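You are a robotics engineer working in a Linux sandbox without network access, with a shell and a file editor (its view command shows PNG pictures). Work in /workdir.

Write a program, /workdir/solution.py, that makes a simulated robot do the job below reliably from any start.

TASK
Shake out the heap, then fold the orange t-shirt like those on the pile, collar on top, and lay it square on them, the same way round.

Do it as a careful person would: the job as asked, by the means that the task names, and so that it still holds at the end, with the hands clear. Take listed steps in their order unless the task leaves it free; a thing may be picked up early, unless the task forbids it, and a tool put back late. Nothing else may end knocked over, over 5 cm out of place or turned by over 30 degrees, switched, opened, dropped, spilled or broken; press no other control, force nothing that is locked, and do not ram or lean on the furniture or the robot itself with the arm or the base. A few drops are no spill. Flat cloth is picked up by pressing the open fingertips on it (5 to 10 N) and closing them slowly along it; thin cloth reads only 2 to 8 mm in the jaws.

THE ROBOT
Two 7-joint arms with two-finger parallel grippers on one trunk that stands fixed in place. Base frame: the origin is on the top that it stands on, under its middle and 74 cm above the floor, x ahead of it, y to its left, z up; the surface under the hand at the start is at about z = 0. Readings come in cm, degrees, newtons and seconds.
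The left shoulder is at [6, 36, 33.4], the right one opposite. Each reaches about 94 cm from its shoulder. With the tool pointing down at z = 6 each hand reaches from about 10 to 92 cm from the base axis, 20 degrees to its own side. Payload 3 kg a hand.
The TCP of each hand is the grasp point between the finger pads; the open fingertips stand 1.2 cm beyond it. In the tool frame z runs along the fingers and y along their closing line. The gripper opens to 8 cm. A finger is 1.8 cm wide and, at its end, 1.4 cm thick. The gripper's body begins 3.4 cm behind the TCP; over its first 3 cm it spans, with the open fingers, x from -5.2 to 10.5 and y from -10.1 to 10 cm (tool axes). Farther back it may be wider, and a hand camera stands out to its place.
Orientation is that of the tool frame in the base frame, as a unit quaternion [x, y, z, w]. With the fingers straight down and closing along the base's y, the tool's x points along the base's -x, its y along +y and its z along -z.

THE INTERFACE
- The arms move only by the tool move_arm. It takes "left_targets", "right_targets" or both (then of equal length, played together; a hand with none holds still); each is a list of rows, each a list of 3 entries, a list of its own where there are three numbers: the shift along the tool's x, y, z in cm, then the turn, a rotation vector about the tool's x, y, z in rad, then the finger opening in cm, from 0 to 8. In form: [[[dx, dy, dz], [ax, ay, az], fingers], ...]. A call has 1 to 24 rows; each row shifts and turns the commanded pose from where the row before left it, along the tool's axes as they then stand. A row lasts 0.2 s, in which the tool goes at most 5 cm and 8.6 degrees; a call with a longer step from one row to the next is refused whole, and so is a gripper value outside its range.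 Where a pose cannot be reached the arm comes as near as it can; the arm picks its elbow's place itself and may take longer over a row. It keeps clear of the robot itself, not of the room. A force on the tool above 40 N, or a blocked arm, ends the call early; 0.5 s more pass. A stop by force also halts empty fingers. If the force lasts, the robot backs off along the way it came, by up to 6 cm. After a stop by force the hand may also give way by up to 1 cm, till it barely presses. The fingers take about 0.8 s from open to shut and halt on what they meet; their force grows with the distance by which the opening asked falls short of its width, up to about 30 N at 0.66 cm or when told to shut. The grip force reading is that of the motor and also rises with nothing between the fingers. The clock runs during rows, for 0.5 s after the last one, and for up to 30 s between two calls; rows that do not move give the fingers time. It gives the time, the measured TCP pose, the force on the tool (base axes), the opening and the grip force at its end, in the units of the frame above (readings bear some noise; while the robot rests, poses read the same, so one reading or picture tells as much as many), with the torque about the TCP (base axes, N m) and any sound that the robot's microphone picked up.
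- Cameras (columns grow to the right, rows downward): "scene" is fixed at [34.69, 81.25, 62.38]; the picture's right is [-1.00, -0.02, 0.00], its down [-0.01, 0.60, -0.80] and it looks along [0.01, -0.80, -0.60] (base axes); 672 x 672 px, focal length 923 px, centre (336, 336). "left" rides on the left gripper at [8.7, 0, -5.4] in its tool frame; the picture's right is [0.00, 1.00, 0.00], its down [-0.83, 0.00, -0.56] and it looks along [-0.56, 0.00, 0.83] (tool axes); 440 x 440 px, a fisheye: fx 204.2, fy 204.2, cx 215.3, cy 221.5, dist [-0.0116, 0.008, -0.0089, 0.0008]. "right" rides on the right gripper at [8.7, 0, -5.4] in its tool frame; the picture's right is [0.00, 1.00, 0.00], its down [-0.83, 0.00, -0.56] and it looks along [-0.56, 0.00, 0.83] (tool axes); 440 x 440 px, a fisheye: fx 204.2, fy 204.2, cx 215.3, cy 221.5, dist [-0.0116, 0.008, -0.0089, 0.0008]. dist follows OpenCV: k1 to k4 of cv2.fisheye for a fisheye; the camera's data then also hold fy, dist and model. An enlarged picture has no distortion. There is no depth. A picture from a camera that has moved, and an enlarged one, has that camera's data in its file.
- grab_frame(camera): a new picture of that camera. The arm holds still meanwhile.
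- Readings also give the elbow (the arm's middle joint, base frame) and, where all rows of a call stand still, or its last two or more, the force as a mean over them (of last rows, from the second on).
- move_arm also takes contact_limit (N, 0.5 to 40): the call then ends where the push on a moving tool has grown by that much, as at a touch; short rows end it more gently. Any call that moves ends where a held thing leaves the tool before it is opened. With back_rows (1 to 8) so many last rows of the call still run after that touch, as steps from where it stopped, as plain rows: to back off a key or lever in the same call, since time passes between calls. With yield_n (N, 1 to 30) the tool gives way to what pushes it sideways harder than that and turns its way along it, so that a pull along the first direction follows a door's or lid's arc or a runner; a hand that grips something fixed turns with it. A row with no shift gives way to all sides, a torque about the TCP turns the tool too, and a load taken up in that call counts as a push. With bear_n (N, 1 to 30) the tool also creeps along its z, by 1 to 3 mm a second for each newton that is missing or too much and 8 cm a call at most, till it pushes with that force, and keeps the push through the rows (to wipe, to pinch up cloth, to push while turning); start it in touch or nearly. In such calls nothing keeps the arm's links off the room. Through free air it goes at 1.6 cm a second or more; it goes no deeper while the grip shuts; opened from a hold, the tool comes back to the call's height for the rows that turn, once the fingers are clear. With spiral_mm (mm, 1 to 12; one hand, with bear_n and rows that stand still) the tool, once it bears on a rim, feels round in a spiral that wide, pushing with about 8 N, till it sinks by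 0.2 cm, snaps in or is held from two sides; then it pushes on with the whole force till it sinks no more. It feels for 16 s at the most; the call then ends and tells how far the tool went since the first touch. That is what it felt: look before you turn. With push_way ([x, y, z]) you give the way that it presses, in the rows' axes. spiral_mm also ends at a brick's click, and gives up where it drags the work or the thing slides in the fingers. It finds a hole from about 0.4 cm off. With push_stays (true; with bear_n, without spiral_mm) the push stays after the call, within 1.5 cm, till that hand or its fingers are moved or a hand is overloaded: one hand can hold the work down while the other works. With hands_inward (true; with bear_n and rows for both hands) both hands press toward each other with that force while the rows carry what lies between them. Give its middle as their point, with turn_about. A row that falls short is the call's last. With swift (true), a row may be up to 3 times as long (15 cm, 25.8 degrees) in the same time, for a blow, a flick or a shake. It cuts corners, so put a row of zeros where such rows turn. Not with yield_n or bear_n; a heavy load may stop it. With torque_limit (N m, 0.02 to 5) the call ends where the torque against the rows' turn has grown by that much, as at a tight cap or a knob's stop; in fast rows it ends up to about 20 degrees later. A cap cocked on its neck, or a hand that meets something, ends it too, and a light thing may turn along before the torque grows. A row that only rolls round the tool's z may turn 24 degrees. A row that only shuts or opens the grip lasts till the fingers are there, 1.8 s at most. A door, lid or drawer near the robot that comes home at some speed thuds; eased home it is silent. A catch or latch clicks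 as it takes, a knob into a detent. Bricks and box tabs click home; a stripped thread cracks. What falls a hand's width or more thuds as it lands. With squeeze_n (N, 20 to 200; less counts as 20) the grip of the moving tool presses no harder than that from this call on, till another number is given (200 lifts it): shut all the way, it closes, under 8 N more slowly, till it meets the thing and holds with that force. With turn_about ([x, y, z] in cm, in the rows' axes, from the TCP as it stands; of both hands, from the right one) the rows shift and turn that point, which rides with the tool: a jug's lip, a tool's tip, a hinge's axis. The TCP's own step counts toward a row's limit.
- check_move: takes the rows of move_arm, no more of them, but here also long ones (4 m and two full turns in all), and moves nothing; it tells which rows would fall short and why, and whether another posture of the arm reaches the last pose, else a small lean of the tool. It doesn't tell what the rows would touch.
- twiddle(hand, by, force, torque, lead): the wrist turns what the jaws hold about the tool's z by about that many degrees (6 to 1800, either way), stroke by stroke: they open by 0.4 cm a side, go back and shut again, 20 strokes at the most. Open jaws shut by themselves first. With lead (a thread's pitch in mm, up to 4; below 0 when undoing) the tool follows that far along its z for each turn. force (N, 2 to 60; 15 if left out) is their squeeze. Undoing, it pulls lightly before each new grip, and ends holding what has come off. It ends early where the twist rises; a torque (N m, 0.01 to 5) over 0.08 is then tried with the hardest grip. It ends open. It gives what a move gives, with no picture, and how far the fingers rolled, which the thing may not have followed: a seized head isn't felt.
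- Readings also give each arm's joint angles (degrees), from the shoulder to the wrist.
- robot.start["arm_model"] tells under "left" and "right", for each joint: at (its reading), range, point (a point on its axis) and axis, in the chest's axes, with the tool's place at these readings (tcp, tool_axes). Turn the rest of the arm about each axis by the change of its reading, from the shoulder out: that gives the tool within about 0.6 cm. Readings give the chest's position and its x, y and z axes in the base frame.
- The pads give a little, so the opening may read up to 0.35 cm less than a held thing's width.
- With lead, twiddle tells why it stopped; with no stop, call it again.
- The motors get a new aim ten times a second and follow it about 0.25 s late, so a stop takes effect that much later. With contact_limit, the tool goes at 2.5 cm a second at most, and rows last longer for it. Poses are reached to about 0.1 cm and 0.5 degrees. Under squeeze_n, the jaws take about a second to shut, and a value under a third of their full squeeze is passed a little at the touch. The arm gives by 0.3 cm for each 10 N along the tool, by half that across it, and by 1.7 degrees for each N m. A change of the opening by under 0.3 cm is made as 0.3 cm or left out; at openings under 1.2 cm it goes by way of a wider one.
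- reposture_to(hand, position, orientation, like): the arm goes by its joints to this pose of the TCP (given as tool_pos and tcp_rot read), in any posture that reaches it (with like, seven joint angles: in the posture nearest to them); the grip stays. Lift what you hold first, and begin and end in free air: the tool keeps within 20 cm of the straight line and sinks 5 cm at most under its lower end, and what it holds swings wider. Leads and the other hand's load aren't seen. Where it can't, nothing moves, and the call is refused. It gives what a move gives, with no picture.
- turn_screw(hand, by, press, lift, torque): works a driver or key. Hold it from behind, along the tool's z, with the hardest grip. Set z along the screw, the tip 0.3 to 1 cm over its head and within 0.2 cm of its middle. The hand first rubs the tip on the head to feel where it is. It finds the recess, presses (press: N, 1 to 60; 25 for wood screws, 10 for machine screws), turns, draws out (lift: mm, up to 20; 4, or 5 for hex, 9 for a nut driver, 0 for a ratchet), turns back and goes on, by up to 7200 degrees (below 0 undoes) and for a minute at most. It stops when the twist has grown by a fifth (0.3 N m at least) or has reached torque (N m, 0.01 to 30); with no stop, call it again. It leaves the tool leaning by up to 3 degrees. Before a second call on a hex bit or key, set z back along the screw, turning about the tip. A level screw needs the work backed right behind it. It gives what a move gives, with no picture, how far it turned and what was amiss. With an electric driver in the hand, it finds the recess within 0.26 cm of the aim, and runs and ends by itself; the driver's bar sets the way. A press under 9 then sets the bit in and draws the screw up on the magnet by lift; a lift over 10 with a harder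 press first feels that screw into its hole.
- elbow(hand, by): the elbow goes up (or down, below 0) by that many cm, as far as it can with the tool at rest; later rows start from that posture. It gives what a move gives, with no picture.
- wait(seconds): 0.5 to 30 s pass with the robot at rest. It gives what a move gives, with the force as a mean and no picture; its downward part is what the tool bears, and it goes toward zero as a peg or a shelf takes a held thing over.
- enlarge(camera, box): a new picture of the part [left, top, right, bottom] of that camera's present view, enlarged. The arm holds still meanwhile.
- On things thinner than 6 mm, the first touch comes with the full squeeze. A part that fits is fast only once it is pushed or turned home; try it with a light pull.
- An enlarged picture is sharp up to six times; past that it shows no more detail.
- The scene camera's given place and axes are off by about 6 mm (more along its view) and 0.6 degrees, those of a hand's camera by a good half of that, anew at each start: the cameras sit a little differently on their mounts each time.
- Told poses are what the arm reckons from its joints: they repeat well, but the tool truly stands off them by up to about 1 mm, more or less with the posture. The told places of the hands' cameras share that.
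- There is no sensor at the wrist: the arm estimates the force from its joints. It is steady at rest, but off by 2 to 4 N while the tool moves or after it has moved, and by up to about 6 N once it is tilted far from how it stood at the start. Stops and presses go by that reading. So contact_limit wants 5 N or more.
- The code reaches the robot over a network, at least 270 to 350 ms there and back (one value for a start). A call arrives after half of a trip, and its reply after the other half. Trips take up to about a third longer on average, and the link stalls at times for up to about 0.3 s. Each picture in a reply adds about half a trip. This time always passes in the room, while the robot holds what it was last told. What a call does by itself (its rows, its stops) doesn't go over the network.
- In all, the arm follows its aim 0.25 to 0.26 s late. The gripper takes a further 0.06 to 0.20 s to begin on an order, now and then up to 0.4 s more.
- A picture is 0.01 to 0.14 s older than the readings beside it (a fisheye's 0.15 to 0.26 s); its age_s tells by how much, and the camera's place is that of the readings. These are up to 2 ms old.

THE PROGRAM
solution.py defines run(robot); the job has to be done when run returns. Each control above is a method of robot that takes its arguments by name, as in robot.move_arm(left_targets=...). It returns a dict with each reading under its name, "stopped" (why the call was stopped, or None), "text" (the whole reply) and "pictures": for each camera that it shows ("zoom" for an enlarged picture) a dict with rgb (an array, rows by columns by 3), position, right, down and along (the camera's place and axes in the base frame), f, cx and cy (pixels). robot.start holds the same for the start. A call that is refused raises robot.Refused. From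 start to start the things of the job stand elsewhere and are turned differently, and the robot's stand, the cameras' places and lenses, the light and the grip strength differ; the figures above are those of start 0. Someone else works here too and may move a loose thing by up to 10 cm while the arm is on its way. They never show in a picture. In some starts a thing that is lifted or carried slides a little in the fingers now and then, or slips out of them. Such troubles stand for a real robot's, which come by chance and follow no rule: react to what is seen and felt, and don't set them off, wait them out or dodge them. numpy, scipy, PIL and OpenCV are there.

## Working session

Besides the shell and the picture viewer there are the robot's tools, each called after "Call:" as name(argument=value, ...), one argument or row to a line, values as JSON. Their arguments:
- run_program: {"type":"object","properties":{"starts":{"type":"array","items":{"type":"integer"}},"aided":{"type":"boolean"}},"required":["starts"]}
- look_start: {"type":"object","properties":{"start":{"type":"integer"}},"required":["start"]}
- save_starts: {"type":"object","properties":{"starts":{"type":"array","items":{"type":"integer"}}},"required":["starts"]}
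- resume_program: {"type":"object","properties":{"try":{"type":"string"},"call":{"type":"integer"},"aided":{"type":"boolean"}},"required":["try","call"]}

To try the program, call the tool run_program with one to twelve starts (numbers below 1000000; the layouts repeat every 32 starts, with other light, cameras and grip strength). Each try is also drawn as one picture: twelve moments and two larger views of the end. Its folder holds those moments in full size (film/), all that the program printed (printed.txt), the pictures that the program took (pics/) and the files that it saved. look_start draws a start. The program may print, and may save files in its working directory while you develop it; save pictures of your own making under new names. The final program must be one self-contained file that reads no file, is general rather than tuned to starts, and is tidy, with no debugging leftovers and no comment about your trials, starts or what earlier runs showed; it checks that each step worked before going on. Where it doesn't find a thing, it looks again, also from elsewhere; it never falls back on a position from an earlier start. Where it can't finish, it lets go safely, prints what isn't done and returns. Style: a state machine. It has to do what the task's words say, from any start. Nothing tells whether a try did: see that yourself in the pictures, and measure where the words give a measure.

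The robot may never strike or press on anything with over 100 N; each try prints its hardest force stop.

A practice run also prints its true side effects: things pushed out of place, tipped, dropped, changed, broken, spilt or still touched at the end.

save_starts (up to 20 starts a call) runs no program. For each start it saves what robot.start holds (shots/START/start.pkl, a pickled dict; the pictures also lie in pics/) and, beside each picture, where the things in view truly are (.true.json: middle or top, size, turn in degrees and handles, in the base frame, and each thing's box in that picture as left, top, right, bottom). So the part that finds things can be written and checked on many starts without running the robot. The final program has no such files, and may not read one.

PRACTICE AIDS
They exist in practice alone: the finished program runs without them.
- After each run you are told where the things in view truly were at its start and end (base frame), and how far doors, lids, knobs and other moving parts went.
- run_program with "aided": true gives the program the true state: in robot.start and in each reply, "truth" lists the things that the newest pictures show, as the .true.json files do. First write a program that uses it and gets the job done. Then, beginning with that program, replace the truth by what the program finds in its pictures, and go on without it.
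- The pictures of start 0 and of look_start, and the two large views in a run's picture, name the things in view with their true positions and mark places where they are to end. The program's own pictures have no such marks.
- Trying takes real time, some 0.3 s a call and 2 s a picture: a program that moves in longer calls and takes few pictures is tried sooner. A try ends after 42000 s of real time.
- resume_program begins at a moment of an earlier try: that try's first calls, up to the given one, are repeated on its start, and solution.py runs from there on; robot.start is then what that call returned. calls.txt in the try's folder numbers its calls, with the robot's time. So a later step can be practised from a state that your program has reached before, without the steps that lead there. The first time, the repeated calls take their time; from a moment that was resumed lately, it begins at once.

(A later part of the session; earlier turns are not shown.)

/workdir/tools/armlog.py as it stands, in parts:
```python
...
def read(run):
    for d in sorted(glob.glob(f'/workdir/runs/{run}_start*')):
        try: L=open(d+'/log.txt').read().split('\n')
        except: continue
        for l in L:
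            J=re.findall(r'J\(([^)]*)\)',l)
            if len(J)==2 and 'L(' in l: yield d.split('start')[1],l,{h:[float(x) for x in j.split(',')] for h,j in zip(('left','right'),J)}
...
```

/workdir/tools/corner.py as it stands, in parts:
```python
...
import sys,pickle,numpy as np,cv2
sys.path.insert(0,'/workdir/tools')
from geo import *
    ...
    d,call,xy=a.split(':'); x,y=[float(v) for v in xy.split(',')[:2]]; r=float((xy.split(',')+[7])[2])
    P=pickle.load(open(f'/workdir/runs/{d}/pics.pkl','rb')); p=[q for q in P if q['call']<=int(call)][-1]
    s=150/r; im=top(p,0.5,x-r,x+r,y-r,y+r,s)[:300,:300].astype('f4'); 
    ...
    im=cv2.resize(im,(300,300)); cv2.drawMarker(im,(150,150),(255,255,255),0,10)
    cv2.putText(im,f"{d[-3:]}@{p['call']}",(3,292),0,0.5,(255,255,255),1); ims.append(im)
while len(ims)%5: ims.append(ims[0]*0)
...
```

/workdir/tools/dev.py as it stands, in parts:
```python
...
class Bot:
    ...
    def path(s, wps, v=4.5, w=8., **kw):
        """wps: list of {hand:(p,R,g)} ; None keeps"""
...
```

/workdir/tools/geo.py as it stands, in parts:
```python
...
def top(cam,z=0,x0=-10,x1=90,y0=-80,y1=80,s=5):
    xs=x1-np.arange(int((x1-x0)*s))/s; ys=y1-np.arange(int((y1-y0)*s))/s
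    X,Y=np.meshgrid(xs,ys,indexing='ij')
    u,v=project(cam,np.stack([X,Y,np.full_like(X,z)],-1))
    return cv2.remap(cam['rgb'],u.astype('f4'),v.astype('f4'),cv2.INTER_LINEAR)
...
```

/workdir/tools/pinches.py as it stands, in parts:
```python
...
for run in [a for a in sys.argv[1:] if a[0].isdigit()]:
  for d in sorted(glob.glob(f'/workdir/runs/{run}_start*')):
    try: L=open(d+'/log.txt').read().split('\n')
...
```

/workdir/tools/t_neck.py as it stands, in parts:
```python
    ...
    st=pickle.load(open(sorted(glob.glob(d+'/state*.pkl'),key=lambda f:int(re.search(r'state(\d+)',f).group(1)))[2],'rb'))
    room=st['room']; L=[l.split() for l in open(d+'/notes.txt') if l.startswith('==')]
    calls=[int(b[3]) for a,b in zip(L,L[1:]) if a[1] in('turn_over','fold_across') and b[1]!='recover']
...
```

View /workdir/viz/a.png

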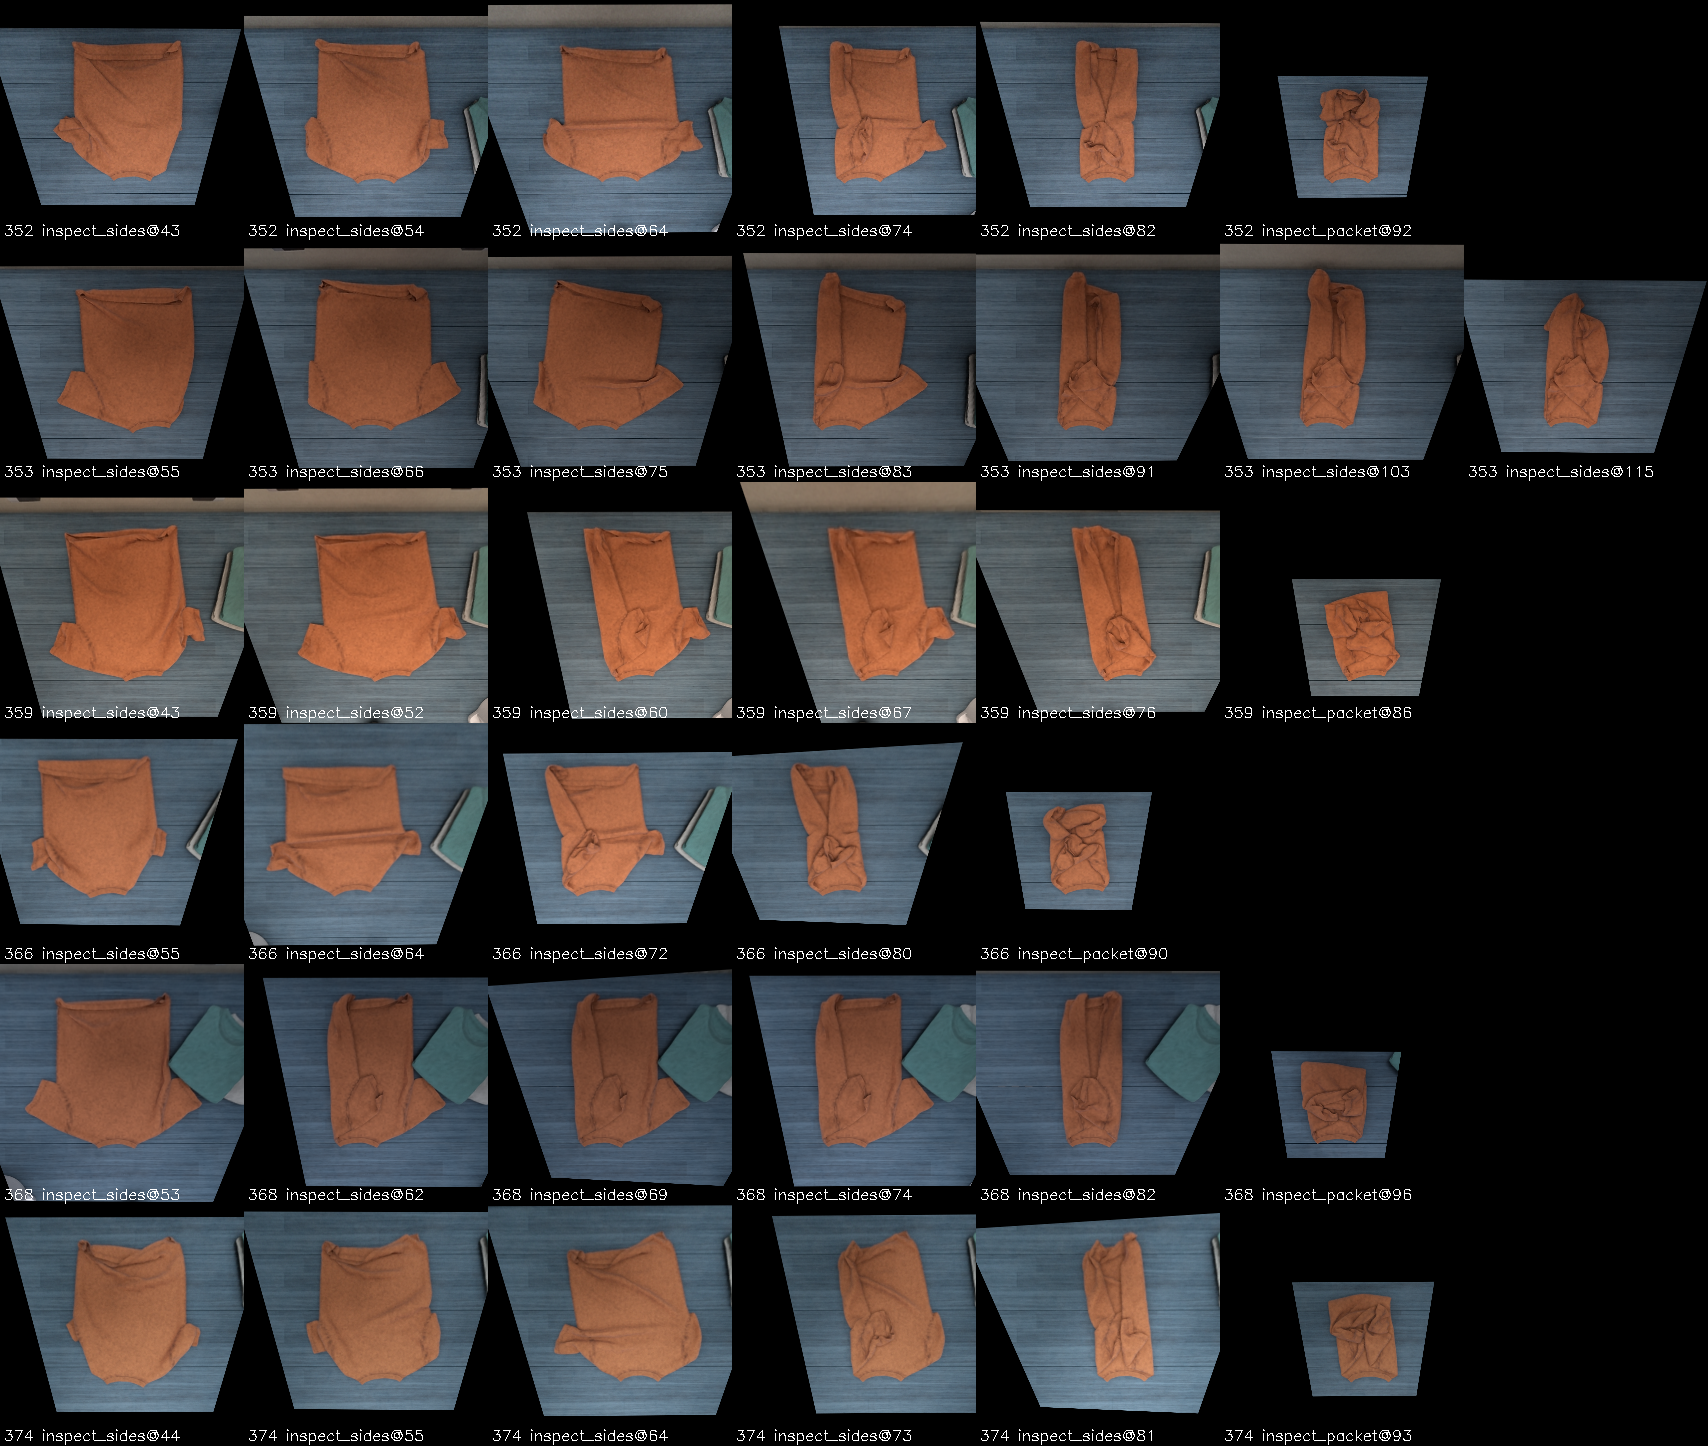

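```bash
cd /workdir; cat > /tmp/t_T.py <<'E'
import sys,glob,pickle,re,numpy as np,cv2
sys.path.insert(0,'/workdir/tools')
from geo import *
ims=[]
for run in sys.argv[1:]:
  for d in sorted(glob.glob(f'/workdir/runs/{run}_start*')):
    try: P=pickle.load(open(d+'/pics.pkl','rb'))
    except: continue
    N=open(d+'/notes.txt').read(); m=re.search(r'== shake_open call (\d+)',N)
    if not m: continue
    q=[p for p in P if p['call']>int(m.group(1)) and p['zoom']]
    if not q: continue
    p=q[0]; im=top(p,0.6,14,70,-28,40,4.6); cv2.putText(im,f"{d[-3:]}@{p['call']}",(3,im.shape[0]-6),0,0.5,(255,255,255),1); ims.append(im)
while len(ims)%6: ims.append(ims[0]*0)
cv2.imwrite('/workdir/viz/a.png',np.vstack([np.hstack(ims[i:i+6]) for i in range(0,len(ims),6)])[...,::-1])
E
python3 /tmp/t_T.py 025 023; python3 - <<'E'
import pickle
P=pickle.load(open('/workdir/runs/025_start368/pics.pkl','rb'))
for p in (P[-1],[q for q in P if q['call']==53][0]):
    for t in p['truth']:
        if t['name'].startswith('orange') or 'teal' in t['name']: print(t)
E
```

```text
{'name': 'orange t-shirt', 'centre': [45.5, -21.6, 5.9], 'corners': [[51.4, -34.3, 5.2], [58.2, -21.3, 4.6], [43.6, -10.7, 7.8], [34.3, -23.8, 6.0]], 'top_z': 8.9, 'own_corners': [[52.2, -22.0, 4.3], [49.2, -31.6, 4.6], [48.7, -19.8, 5.7], [45.1, -25.4, 6.9]], 'lies_open': 0.25, 'neck': [55.0, -28.6, 4.3]}
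{'name': 'folded teal t-shirt', 'centre': [47.1, -22.8, 3.1], 'size': [18.9, 22.9, 2.1], 'yaw': -130.0, 'tilt': 0, 'foot_top_z': [2.1, 4.2]}
{'name': 'orange t-shirt', 'centre': [41.9, 4.5, 0.4], 'corners': [[32.9, -19.6, 0.2], [62.2, -10.4, 1.7], [61.3, 20.5, 1.7], [30.6, 28.6, 0.4]], 'top_z': 3.0, 'own_corners': [[59.9, 19.0, 1.8], [61.3, -9.2, 2.1], [32.1, -18.9, 0.5], [30.6, 28.6, 0.4]], 'lies_open': 0.91, 'neck': [21.9, 3.8, 0.2]}
{'name': 'folded teal t-shirt', 'centre': [46.5, -22.4, 3.1], 'size': [18.9, 22.9, 2.1], 'yaw': -130.0, 'tilt': 0, 'foot_top_z': [2.1, 4.2]}
```

View /workdir/viz/a.png

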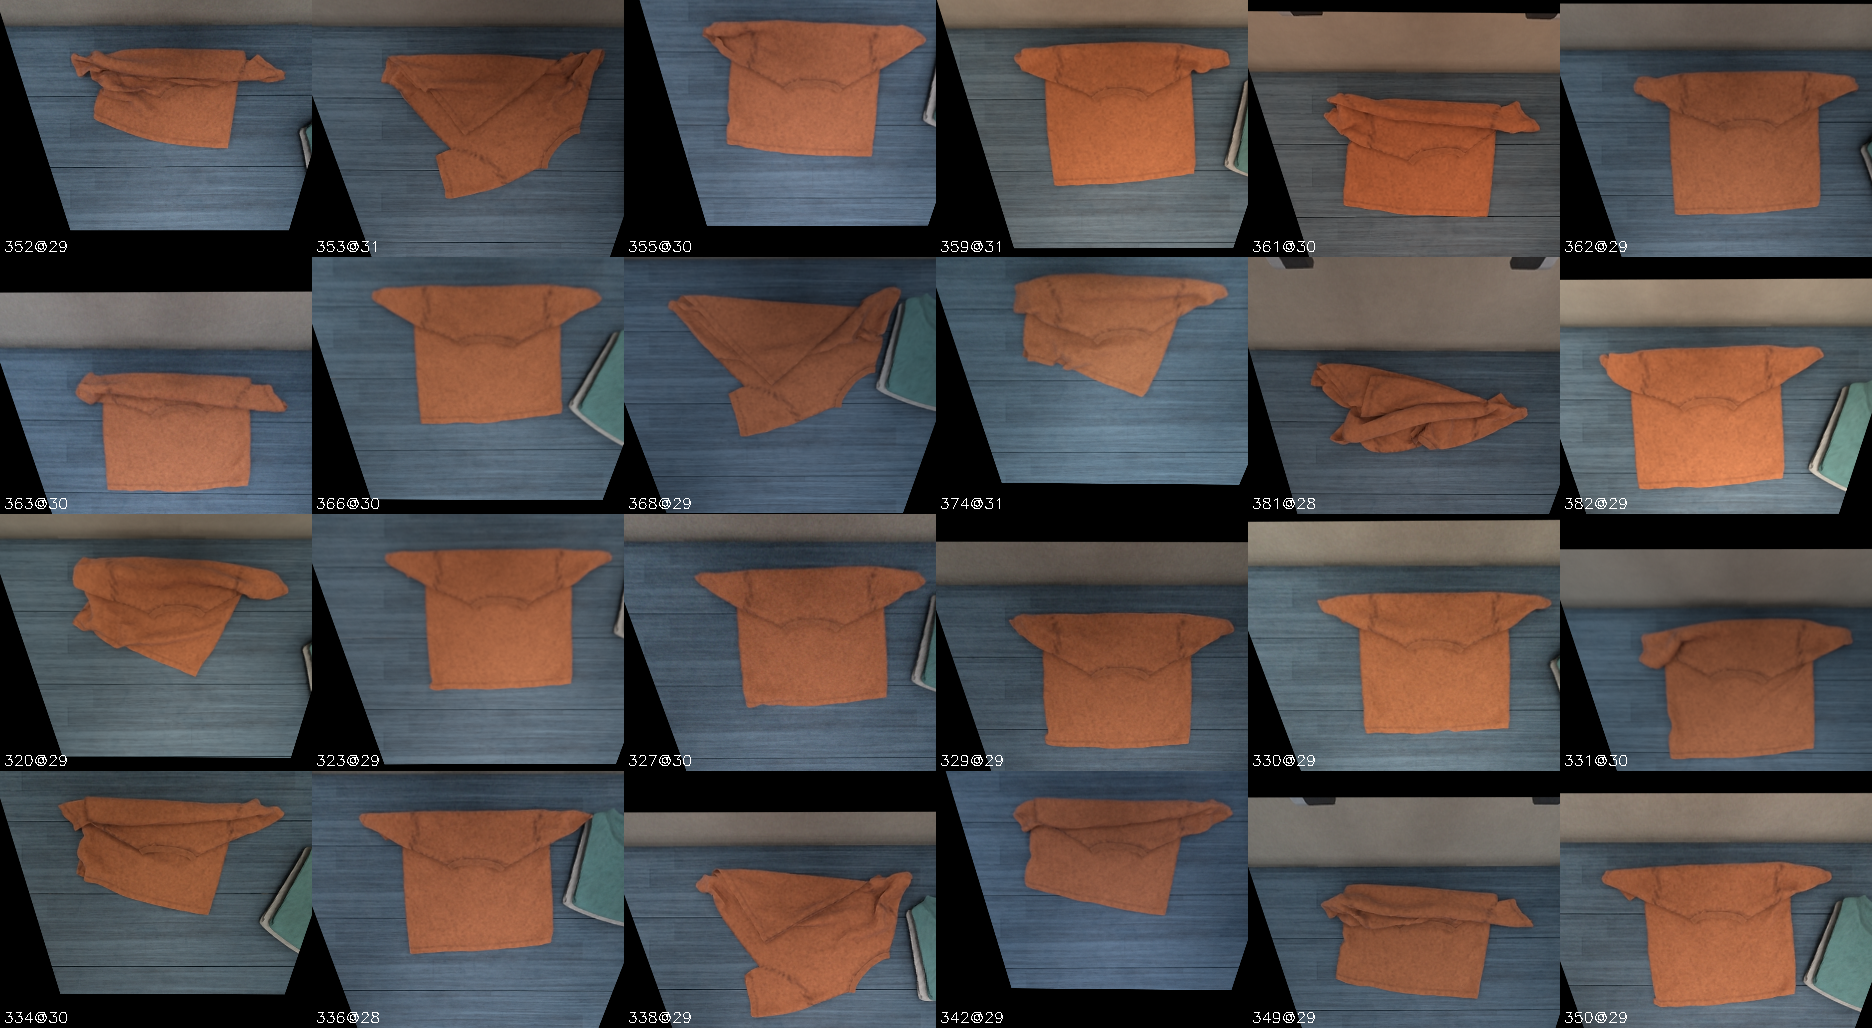

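```bash
cd /workdir; for s in 352 353 359 362 363 366 368 374 381 382; do echo "=== $s"; grep -n -B1 -E "stopped|short|blocked" runs/025_start$s/log.txt | cut -c1-420 | sed -E 's/^[0-9]+[-:]//' ; grep -A3 -i "side effects\|hardest" runs/025_start$s/printed.txt | cut -c1-300; done
```

```text
=== 352
58 draw_sleeves move_arm t=160.9 n=1 L(34.6,16.2,2.6) g0.43 F(1.9,-0.8,-0.1) J(-9,21,35,155,-14,22) R(35.8,-16.8,2.5) g0.31 F(1.8,0.2,-0.2) J(-9,21,33,153,-14,23)  
59 draw_sleeves move_arm t=163.9 n=9 L(34.3,19.8,2.6) g0.43 F(1.3,-5.5,-0.1) J(-13,19,34,158,-14,20) R(35.7,-20.0,2.6) g0.31 F(1.5,5.7,-0.6) J(-13,19,33,156,-14,22) stopped in row 9 (right hand): the force on the tool changed by as much as was asked; the commanded pose now lies on the row's line, as far along as the tool got 
=== 353
95 fold_hem move_arm t=257.7 n=13 L(55.3,10.4,1.7) g0.2 F(-2.1,0.6,2.8) J(36,34,-8,129,-6,9) R(55.5,-2.7,1.9) g0.4 F(1.3,0.4,2.2) J(35,38,1,120,41,12)  
96 fold_hem move_arm t=259.2 n=15 L(55.5,10.3,2.5) g0.2 F(0.2,-1.1,-0.5) J(33,33,-5,128,-5,12) R(54.8,-2.0,2.5) g0.38 F(0.6,0.7,0.2) J(30,37,7,120,44,14) stopped in row 3 (right hand): the arm was blocked; the commanded pose is now the measured one 
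=== 359
61 fold_side move_arm t=169.9 n=10 L(34.1,-22.0,13.1) g3.48 F(0.6,1.0,0.1) J(48,30,17,112,-28,33) R(58.0,-13.0,13.0) g3.48 F(-1.8,-1.0,-1.6) J(37,21,-17,126,54,37)  
62 fold_side move_arm t=172.0 n=7 L(34.0,-22.2,4.8) g3.48 F(0.8,1.4,3.1) J(50,41,15,105,-29,34) R(58.0,-13.0,4.6) g3.48 F(-0.9,-0.8,-1.8) J(51,35,-25,120,28,30) stopped in row 7 (left hand): the force on the tool passed its limit at 46 N (the readings are from after the stop); the commanded pose is now the measured one 
=== 362
36 turn_over move_arm t=102.1 n=21 L(52.1,13.7,2.6) g0.12 F(1.9,3.2,1.1) J(47,31,-18,131,-56,22) R(52.0,-13.7,2.6) g0.41 F(0.8,0.3,0.5) J(61,34,-32,135,-40,10)  
37 turn_over move_arm t=104.7 n=8 L(50.0,11.7,7.9) g3.02 F(1.6,1.1,-1.4) J(48,21,-16,135,-52,28) R(50.0,-12.1,8.1) g2.99 F(1.9,-0.8,-0.2) J(80,27,-46,141,-20,13) stopped in row 8 (left hand): the arm was blocked (arm near the other arm); the commanded pose is now the measured one [('left hand out of reach, approached as far as the arm can', 'row 8 (row 8: the arm would meet the other arm; short by 1.1 cm and 0.0 d
38 recover move_arm t=105.8 n=1 L(50.1,11.7,8.8) g3.02 F(1.1,-1.2,1.0) J(48,20,-15,136,-51,29) R(50.0,-12.2,9.0) g2.99 F(2.1,2.2,-0.2) J(81,26,-47,141,-21,14)  
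39 recover move_arm t=107.9 n=8 L(49.5,11.2,10.2) g3.02 F(2.9,0.8,-0.2) J(48,17,-14,136,-50,31) R(49.2,-11.5,11.4) g2.99 F(1.6,0.9,-1.2) J(86,21,-52,142,-23,18)  [('left hand out of reach, approached as far as the arm can', 'row 6 (row 6: the arm would meet the other arm; short by 1.9 cm and 0.0 degrees)'), ('right hand out of reach, approached as far as the arm can', 'row 6 (row 6: the arm would meet the other ar
--
55 turn_over move_arm t=155.0 n=20 L(51.9,13.5,2.5) g0.32 F(1.2,0.6,1.2) J(20,30,9,129,-72,33) R(52.1,-13.8,2.6) g0.32 F(0.2,1.0,0.0) J(12,30,14,130,-67,29)  
56 turn_over move_arm t=157.6 n=8 L(49.8,11.4,8.3) g3.02 F(1.0,1.6,0.7) J(19,21,14,134,-63,36) R(50.4,-12.1,8.6) g3.02 F(1.9,0.2,-0.5) J(10,20,19,135,-57,33) stopped in row 8 (left hand): the arm was blocked (arm near the other arm); the commanded pose is now the measured one 
57 recover move_arm t=158.7 n=1 L(49.8,11.4,9.2) g3.02 F(1.2,1.5,1.2) J(19,19,14,135,-61,37) R(50.5,-12.2,9.5) g3.02 F(2.2,0.2,0.0) J(10,19,20,135,-55,33)  
58 recover move_arm t=160.7 n=8 L(49.2,10.8,10.8) g3.02 F(1.1,0.2,-0.5) J(19,16,16,136,-58,38) R(49.8,-11.5,11.8) g3.02 F(1.9,1.3,-0.7) J(10,15,22,136,-50,35)  [('left hand out of reach, approached as far as the arm can', 'row 6 (row 6: the arm would meet the other arm; short by 1.5 cm and 0.0 degrees)'), ('right hand out of reach, approached as far as the arm can', 'row 6 (row 6: the arm would meet the other arm;
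--
69 turn_over move_arm t=199.5 n=3 L(28.4,13.9,48.5) g0.17 F(1.0,-0.1,-0.7) J(20,-47,19,135,6,89) R(28.6,-12.9,48.5) g0.43 F(0.6,-0.7,1.3) J(-8,-55,32,133,26,96)  
70 turn_over move_arm t=204.0 n=20 L(47.6,13.7,7.6) g0.17 F(1.1,-0.3,1.8) J(-1,21,31,138,-60,37) R(49.0,-13.1,5.9) g0.43 F(1.0,0.8,1.2) J(-83,-46,121,134,54,35)  [('left hand out of reach, approached as far as the arm can', 'row 17 (row 17: the arm would meet the other arm; short by 2.2 cm and 3.0 degrees)')]
=== 363
48 turn_over move_arm t=132.7 n=20 L(41.1,13.8,13.2) g3.67 F(-2.3,-1.1,-0.6) J(-9,1,41,154,-2,26) R(44.6,-15.3,13.0) g3.51 F(-1.7,-1.2,2.8) J(-88,-9,122,150,-79,30)  
49 turn_over move_arm t=135.2 n=10 L(41.1,13.8,3.7) g3.67 F(-2.4,-0.4,0.2) J(-3,22,27,149,-41,15) R(42.4,-16.4,5.5) g3.51 F(-2.6,-1.0,3.4) J(-110,-19,147,156,-164,43)  [('right hand out of reach, approached as far as the arm can', 'row 8 (row 8: joint 5 at its end (1 is at the shoulder); short by 1.0 cm and 7.0 degrees)')]
--
60 turn_over move_arm t=170.7 n=20 L(41.0,13.2,12.7) g3.67 F(-1.0,-1.5,-0.1) J(-1,2,33,153,-3,25) R(44.5,-15.3,12.9) g3.4 F(-1.8,-0.9,0.9) J(-83,-10,118,150,-77,28)  
61 turn_over move_arm t=173.1 n=10 L(41.1,13.1,4.6) g3.67 F(-2.2,0.1,0.2) J(4,20,24,146,-28,23) R(42.5,-16.5,5.6) g3.4 F(-2.9,0.9,4.3) J(-105,-20,143,155,-164,42)  [('right hand out of reach, approached as far as the arm can', 'row 7 (row 7: joint 5 at its end (1 is at the shoulder); short by 0.3 cm and 2.0 degrees)')]
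--
71 turn_over move_arm t=208.1 n=21 L(41.1,13.2,13.1) g3.4 F(-2.9,0.7,-1.7) J(10,1,23,154,-44,25) R(44.8,-15.4,13.1) g3.54 F(-1.6,-1.4,0.9) J(-87,-9,121,150,-78,30)  
72 turn_over move_arm t=210.5 n=10 L(40.9,13.2,4.7) g3.4 F(-2.6,0.9,0.2) J(4,19,22,149,-57,14) R(42.4,-16.6,5.6) g3.54 F(-2.5,0.8,2.2) J(-120,-17,155,156,-164,44)  [('right hand out of reach, approached as far as the arm can', 'row 7 (row 7: joint 5 at its end (1 is at the shoulder); short by 0.3 cm and 2.0 degrees)')]
--
82 turn_over move_arm t=240.0 n=14 L(40.8,13.2,13.1) g3.54 F(-4.3,-0.9,-1.0) J(31,1,2,153,-0,26) R(44.7,-15.3,12.9) g3.51 F(-3.2,-0.5,1.3) J(-107,-6,141,150,-81,32)  
83 turn_over move_arm t=242.2 n=7 L(41.0,13.0,2.5) g3.54 F(-0.4,-0.1,-0.7) J(30,22,3,146,-9,19) R(43.0,-15.6,4.6) g3.51 F(-2.0,-0.3,3.2) J(-136,-20,164,141,-142,11)  [('right hand out of reach, approached as far as the arm can', 'row 7 (row 7: joint 3, 7 at its end (1 is at the shoulder); short by 0.7 cm and 1.0 degrees)')]
84 turn_over move_arm t=243.3 n=13 L(41.0,12.9,2.2) g3.54 F(-0.7,0.9,0.9) J(30,22,3,146,-9,19) R(43.1,-15.6,4.0) g3.51 F(-2.2,-0.2,3.0) J(-135,-22,164,141,-142,11)  [('right hand out of reach, approached as far as the arm can', 'row 1 (row 1: joint 3, 7 at its end (1 is at the shoulder); short by 0.3 cm and 0.0 degrees)')]
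=== 366
=== 368
21 shake_open move_arm t=45.5 n=5 L(43.2,35.1,2.7) g4.0 F(-0.4,0.2,-1.3) J(-22,19,20,152,41,21) R(37.9,-7.6,2.5) g4.0 F(0.5,-0.9,0.7) J(50,23,-7,142,-18,27)  
22 shake_open move_arm t=49.5 n=8 L(43.1,34.8,1.8) g0.36 F(-1.8,-0.1,0.4) J(-22,21,20,151,42,19) R(37.9,-7.8,1.7) g0.42 F(0.7,-1.1,3.0) J(50,24,-7,141,-19,26) stopped in row 8 (left hand): the force on the tool passed its limit at 56 N (the readings are from after the stop); the commanded pose is now the measured one 
--
63 fold_side move_arm t=166.8 n=13 L(34.9,-17.7,12.9) g3.54 F(0.6,0.8,-1.3) J(45,26,17,120,-29,29) R(60.0,-9.8,12.8) g3.5 F(0.7,0.1,0.6) J(36,26,-13,116,32,42)  
64 fold_side move_arm t=168.8 n=5 L(34.9,-17.7,3.3) g3.54 F(-1.3,1.6,-1.6) J(46,39,15,113,-28,28) R(60.2,-9.6,2.9) g3.5 F(0.1,0.1,0.2) J(42,40,-16,109,22,38) stopped in row 5 (left hand): the force on the tool passed its limit at 40 N (the readings are from after the stop); the commanded pose is now the measured one 
--
67 inspect_sides move_arm t=175.9 n=14 L(46.0,4.2,38.0) g8.01 F(0.7,0.4,-0.9) J(17,-8,18,120,10,69) R(36.0,-24.9,37.9) g8.01 F(-0.7,0.6,0.5) J(22,-32,-9,141,10,88)  
70 fold_side move_arm t=181.6 n=21 L(46.0,3.9,37.6) g7.7 F(-0.1,0.7,-0.9) J(17,-8,18,120,9,68) R(60.0,-9.7,13.0) g3.5 F(0.0,-0.1,0.0) J(22,24,3,118,9,35)  [('left hand out of reach, approached as far as the arm can', 'row 11 (row 11: the arm would meet the other arm; short by 0.7 cm and 4.0 degrees)')]
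71 fold_side move_arm t=183.1 n=21 L(46.1,3.8,37.4) g6.31 F(-0.4,0.0,-0.2) J(18,-8,18,120,9,68) R(60.0,-9.8,13.0) g3.5 F(-0.2,0.3,-0.3) J(20,24,5,119,13,33)  [('left hand out of reach, approached as far as the arm can', 'row 1 (row 1: the arm would meet the other arm; short by 0.8 cm and 4.0 degrees)')]
=== 374
=== 381
=== 382
64 turn_over move_arm t=174.5 n=13 L(20.3,19.0,2.0) g0.17 F(0.2,0.0,-0.7) J(29,19,32,162,-64,50) R(25.1,-6.2,1.8) g0.4 F(-0.1,0.3,0.0) J(26,21,30,156,50,10)  
65 turn_over move_arm t=176.3 n=15 L(22.0,19.3,7.7) g0.17 F(0.4,-0.9,0.7) J(17,1,39,165,-27,47) R(27.1,-5.9,8.5) g0.4 F(-0.3,1.0,-0.5) J(18,6,38,160,50,16)  [('left hand out of reach, approached as far as the arm can', 'row 4 (row 4: the arm would meet the other arm; short by 1.0 cm and 2.0 degrees)')]
--
110 fold_side move_arm t=291.8 n=13 L(36.1,60.5,38.2) g8.0 F(1.6,-2.4,-0.6) J(-5,-28,-26,135,-17,80) R(26.5,31.9,1.8) g0.53 F(0.9,1.7,1.6) J(-85,-67,141,72,60,71)  
111 fold_side move_arm t=293.9 n=8 L(36.1,60.5,38.2) g8.0 F(0.7,-2.1,0.1) J(-5,-28,-26,135,-17,80) R(26.4,29.7,5.8) g0.51 F(1.0,-0.5,0.3) J(-87,-52,152,87,40,55)  [('right hand out of reach, approached as far as the arm can', 'row 2 (row 2: the arm would meet the other arm; short by 0.7 cm and 1.0 degrees)')]
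```

```bash
cd /workdir; sed -E 's/F\([^)]*\) //g' runs/025_start368/log.txt | sed -n '20,72p' | cut -c1-175; python3 - <<'E'
import pickle
P=pickle.load(open('/workdir/runs/025_start368/pics.pkl','rb'))
last=None
for p in P:
    for t in p['truth'] or []:
        if 'teal' in t['name'] and (t['centre'],t['yaw'])!=last: print(p['call'],t); last=(t['centre'],t['yaw'])
E
```

```text
27 inspect move_arm t=65.5 n=17 L(50.5,4.7,38.0) g8.01 J(0,3,34,107,4,79) R(36.0,-24.4,38.0) g8.01 J(31,-37,-10,144,-2,81)  
30 shake_open move_arm t=73.2 n=23 L(33.3,13.1,13.0) g4.0 J(5,-8,36,161,16,30) R(61.4,-17.8,12.9) g4.0 J(59,26,-40,130,-32,14)  
31 shake_open move_arm t=75.0 n=5 L(33.6,12.9,2.5) g4.0 J(6,20,27,153,-22,22) R(60.7,-16.9,2.6) g4.0 J(58,43,-35,122,-28,20)  
32 shake_open move_arm t=82.2 n=8 L(33.5,13.0,1.6) g0.42 J(8,22,25,153,-24,20) R(61.2,-17.3,1.8) g0.41 J(57,44,-34,120,-28,19)  
33 shake_open move_arm t=86.4 n=16 L(36.0,25.8,49.9) g0.42 J(15,-43,2,133,1,90) R(35.8,-16.5,49.7) g0.39 J(50,-37,-12,128,-7,88)  
34 shake_open move_arm t=88.8 n=8 L(36.0,25.9,50.0) g0.42 J(15,-43,2,132,2,90) R(36.1,-16.4,49.9) g0.39 J(51,-37,-13,128,-8,88)  
35 shake_open move_arm t=92.5 n=14 L(57.7,25.6,7.0) g0.42 J(22,24,-10,133,-36,21) R(57.7,-16.6,6.9) g0.39 J(54,30,-30,129,2,20)  
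36 shake_open move_arm t=94.9 n=8 L(56.2,23.3,15.6) g3.03 J(23,10,-6,136,-31,32) R(56.2,-15.1,15.7) g2.98 J(62,16,-37,132,-7,31)  
37 inspect move_arm t=99.2 n=17 L(50.5,4.6,38.0) g8.01 J(28,3,5,107,5,79) R(35.9,-24.2,37.9) g7.97 J(43,-39,-19,144,-8,82)  
40 turn_over move_arm t=105.3 n=13 L(40.6,11.7,25.6) g5.8 J(27,-13,7,145,6,53) R(34.0,-17.3,25.6) g5.78 J(63,-34,-31,158,-17,57)  
41 turn_over move_arm t=108.5 n=12 L(30.7,18.6,13.1) g3.5 J(27,-10,7,163,8,43) R(32.0,-10.2,13.1) g3.49 J(93,-8,-52,160,-6,29)  
42 turn_over move_arm t=110.5 n=6 L(31.4,19.1,2.6) g3.5 J(23,14,10,160,61,21) R(31.5,-9.7,2.5) g3.49 J(110,30,-47,157,13,9)  
43 turn_over move_arm t=113.9 n=13 L(32.1,17.7,1.8) g0.42 J(24,16,10,158,61,21) R(32.9,-8.9,1.8) g0.42 J(106,32,-44,154,12,9)  
44 turn_over move_arm t=118.0 n=12 L(30.8,18.5,52.5) g0.42 J(29,-44,4,129,2,95) R(30.7,-8.4,52.5) g0.42 J(94,-40,-30,121,-19,95)  
45 turn_over move_arm t=121.1 n=8 L(30.7,18.5,52.5) g0.42 J(29,-44,4,129,3,95) R(30.8,-8.8,52.6) g0.42 J(94,-41,-30,121,-19,95)  
46 turn_over move_arm t=122.5 n=3 L(30.8,18.6,48.5) g0.42 J(29,-46,4,136,3,90) R(30.6,-8.7,48.4) g0.42 J(93,-42,-31,128,-20,90)  
47 turn_over move_arm t=126.2 n=13 L(59.9,18.4,2.7) g0.42 J(27,34,-8,122,-34,24) R(60.1,-8.7,2.7) g0.44 J(68,48,-38,114,30,27)  
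48 turn_over move_arm t=133.4 n=8 L(58.3,16.2,11.2) g3.03 J(28,22,-5,126,-30,32) R(58.5,-7.1,11.3) g3.04 J(78,38,-48,118,24,34)  
49 inspect_sides elbow t=135.3 n=0 L(58.4,16.1,11.2) g3.03 J(28,22,-5,126,-30,32) R(58.6,-7.1,11.4) g3.04 J(39,26,-9,119,-18,33)  
50 inspect_sides move_arm t=138.8 n=13 L(49.7,10.6,25.4) g5.53 J(16,3,12,125,5,61) R(47.2,-15.6,25.5) g5.54 J(30,-4,-5,134,5,59)  
51 inspect_sides move_arm t=142.2 n=12 L(41.1,4.9,37.9) g8.01 J(22,-11,16,122,9,77) R(35.9,-24.0,38.0) g8.01 J(19,-37,1,144,4,82)  
54 fold_side move_arm t=147.2 n=14 L(59.2,19.1,13.0) g3.5 J(10,21,6,123,7,40) R(33.9,26.4,13.2) g3.54 J(40,39,30,101,-38,42)  
55 fold_side elbow t=148.6 n=0 L(59.2,19.1,13.0) g3.5 J(10,21,6,123,7,40) R(34.0,26.3,13.1) g3.54 J(53,35,15,102,-26,37)  
56 fold_side move_arm t=150.4 n=5 L(59.4,19.0,2.4) g3.5 J(14,35,3,119,-0,31) R(33.9,26.3,2.4) g3.54 J(54,49,14,94,-25,38)  
57 fold_side move_arm t=153.8 n=13 L(59.3,17.5,1.7) g0.53 J(16,36,3,118,-1,31) R(34.1,24.6,1.6) g0.37 J(54,48,13,98,-26,34)  
58 fold_side move_arm t=156.4 n=9 L(59.4,8.4,2.7) g0.51 J(23,39,4,110,-1,35) R(34.6,0.8,2.6) g0.36 J(45,26,7,136,-30,26)  
59 fold_side move_arm t=158.8 n=8 L(60.2,8.4,11.6) g2.99 J(22,29,5,111,-0,44) R(33.8,2.4,11.4) g2.96 J(43,13,12,138,-22,37)  
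60 inspect_sides move_arm t=161.8 n=10 L(45.5,4.2,38.0) g7.99 J(25,-4,11,115,7,77) R(35.9,-24.8,37.9) g8.01 J(22,-37,-3,145,2,81)  
63 fold_side move_arm t=166.8 n=13 L(34.9,-17.7,12.9) g3.54 J(45,26,17,120,-29,29) R(60.0,-9.8,12.8) g3.5 J(36,26,-13,116,32,42)  
64 fold_side move_arm t=168.8 n=5 L(34.9,-17.7,3.3) g3.54 J(46,39,15,113,-28,28) R(60.2,-9.6,2.9) g3.5 J(42,40,-16,109,22,38) stopped in row 5 (left hand): the force on the to
65 recover move_arm t=169.8 n=1 L(34.9,-17.8,4.4) g3.54 J(46,38,16,114,-28,29) R(60.2,-9.6,3.9) g3.5 J(42,39,-17,110,21,39)  
66 recover move_arm t=172.1 n=8 L(34.2,-17.6,13.4) g3.15 J(43,26,20,117,-22,37) R(61.0,-9.6,12.9) g2.91 J(44,30,-20,110,16,48)  
67 inspect_sides move_arm t=175.9 n=14 L(46.0,4.2,38.0) g8.01 J(17,-8,18,120,10,69) R(36.0,-24.9,37.9) g8.01 J(22,-32,-9,141,10,88)  
70 fold_side move_arm t=181.6 n=21 L(46.0,3.9,37.6) g7.7 J(17,-8,18,120,9,68) R(60.0,-9.7,13.0) g3.5 J(22,24,3,118,9,35)  [('left hand out of reach, approached as far as the a
71 fold_side move_arm t=183.1 n=21 L(46.1,3.8,37.4) g6.31 J(18,-8,18,120,9,68) R(60.0,-9.8,13.0) g3.5 J(20,24,5,119,13,33)  [('left hand out of reach, approached as far as the
72 inspect_sides move_arm t=186.0 n=10 L(46.0,4.2,38.0) g8.01 J(17,-3,19,114,7,78) R(36.0,-24.9,38.0) g8.01 J(23,-37,-4,145,1,82)  
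75 fold_side move_arm t=191.3 n=13 L(32.5,-18.1,13.0) g3.5 J(40,26,24,121,-34,30) R(59.8,-9.5,12.9) g3.5 J(40,27,-16,114,20,44)  
76 fold_side move_arm t=193.1 n=5 L(32.4,-18.0,2.3) g3.5 J(40,42,23,112,-29,32) R(60.1,-9.7,2.4) g3.5 J(39,40,-13,110,19,36)  
77 fold_side move_arm t=196.5 n=13 L(32.5,-16.4,1.5) g0.26 J(40,41,22,115,-30,30) R(60.0,-8.1,1.7) g0.26 J(40,42,-13,108,19,36)  
78 fold_side move_arm t=199.6 n=11 L(32.6,8.2,2.9) g0.26 J(21,20,21,149,-27,25) R(60.0,0.0,2.9) g0.26 J(41,44,-8,100,20,39)  
79 fold_side move_arm t=202.3 n=8 L(33.4,6.5,11.7) g2.96 J(16,5,31,148,-9,38) R(60.7,-0.7,11.8) g2.96 J(41,35,-10,102,17,47)  
80 inspect_sides move_arm t=205.5 n=11 L(46.0,4.1,37.9) g7.96 J(11,-6,26,117,6,73) R(36.0,-24.9,37.9) g7.96 J(33,-36,-15,143,1,84)  
83 fold_hem move_arm t=211.6 n=13 L(53.5,7.1,25.5) g5.76 J(9,6,22,125,3,47) R(47.6,-13.9,25.5) g5.76 J(57,-10,-31,142,6,42)  
84 fold_hem move_arm t=214.8 n=12 L(61.0,10.1,13.0) g3.47 J(15,24,10,124,-28,21) R(59.2,-3.0,13.0) g3.47 J(48,27,-17,117,38,30)  
85 fold_hem move_arm t=216.8 n=6 L(60.4,11.3,3.5) g3.47 J(-13,44,30,127,-22,-5) R(59.2,-3.4,3.0) g3.47 J(53,42,-20,112,36,25)  
86 fold_hem move_arm t=220.2 n=13 L(60.1,9.8,2.3) g0.26 J(-10,46,28,125,-21,-7) R(60.1,-2.5,1.8) g0.31 J(52,45,-19,108,35,25)  
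87 fold_hem move_arm t=224.1 n=15 L(32.8,10.2,4.1) g0.2 J(-24,28,53,155,1,18) R(32.7,-2.2,4.3) g0.31 J(50,20,-5,144,92,37)  
88 fold_hem move_arm t=226.5 n=8 L(35.8,12.4,12.2) g2.5 J(-55,16,83,154,12,35) R(34.9,-7.4,11.3) g2.5 J(46,5,-10,152,74,40)  
89 inspect_packet elbow t=227.8 n=0 L(35.9,12.5,12.2) g2.5 J(-50,9,80,153,24,37) R(34.9,-7.3,11.3) g2.5 J(46,5,-10,152,74,40)  
90 inspect_packet move_arm t=231.4 n=13 L(35.9,16.0,24.5) g5.3 J(-28,-39,58,151,39,69) R(42.8,-16.3,24.4) g5.2 J(35,-10,-8,143,4,57)  
91 inspect_packet move_arm t=234.8 n=13 L(36.0,20.0,38.1) g8.01 J(-32,-50,44,140,32,92) R(52.0,-26.7,37.9) g8.01 J(21,-9,-10,120,1,79)  
92 inspect_packet elbow t=236.5 n=0 L(36.0,20.0,38.1) g8.01 J(0,-36,21,141,15,83) R(52.0,-26.7,37.9) g8.01 J(21,-10,-10,120,1,79)  
94 inspect_packet move_arm t=238.9 n=5 L(36.2,4.0,38.0) g8.01 J(3,-20,36,127,18,79) R(36.0,-24.9,37.9) g8.01 J(25,-38,-5,145,0,81)  
4 {'name': 'folded teal t-shirt', 'centre': [49.1, -26.2, 3.1], 'size': [18.9, 22.9, 2.1], 'yaw': -105.0, 'tilt': 0, 'foot_top_z': [2.1, 4.2]}
38 {'name': 'folded teal t-shirt', 'centre': [46.5, -22.4, 3.1], 'size': [18.9, 22.9, 2.1], 'yaw': -130.0, 'tilt': 0, 'foot_top_z': [2.1, 4.2]}
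68 {'name': 'folded teal t-shirt', 'centre': [47.1, -22.8, 3.1], 'size': [18.9, 22.9, 2.1], 'yaw': -130.0, 'tilt': 0, 'foot_top_z': [2.1, 4.2]}
```

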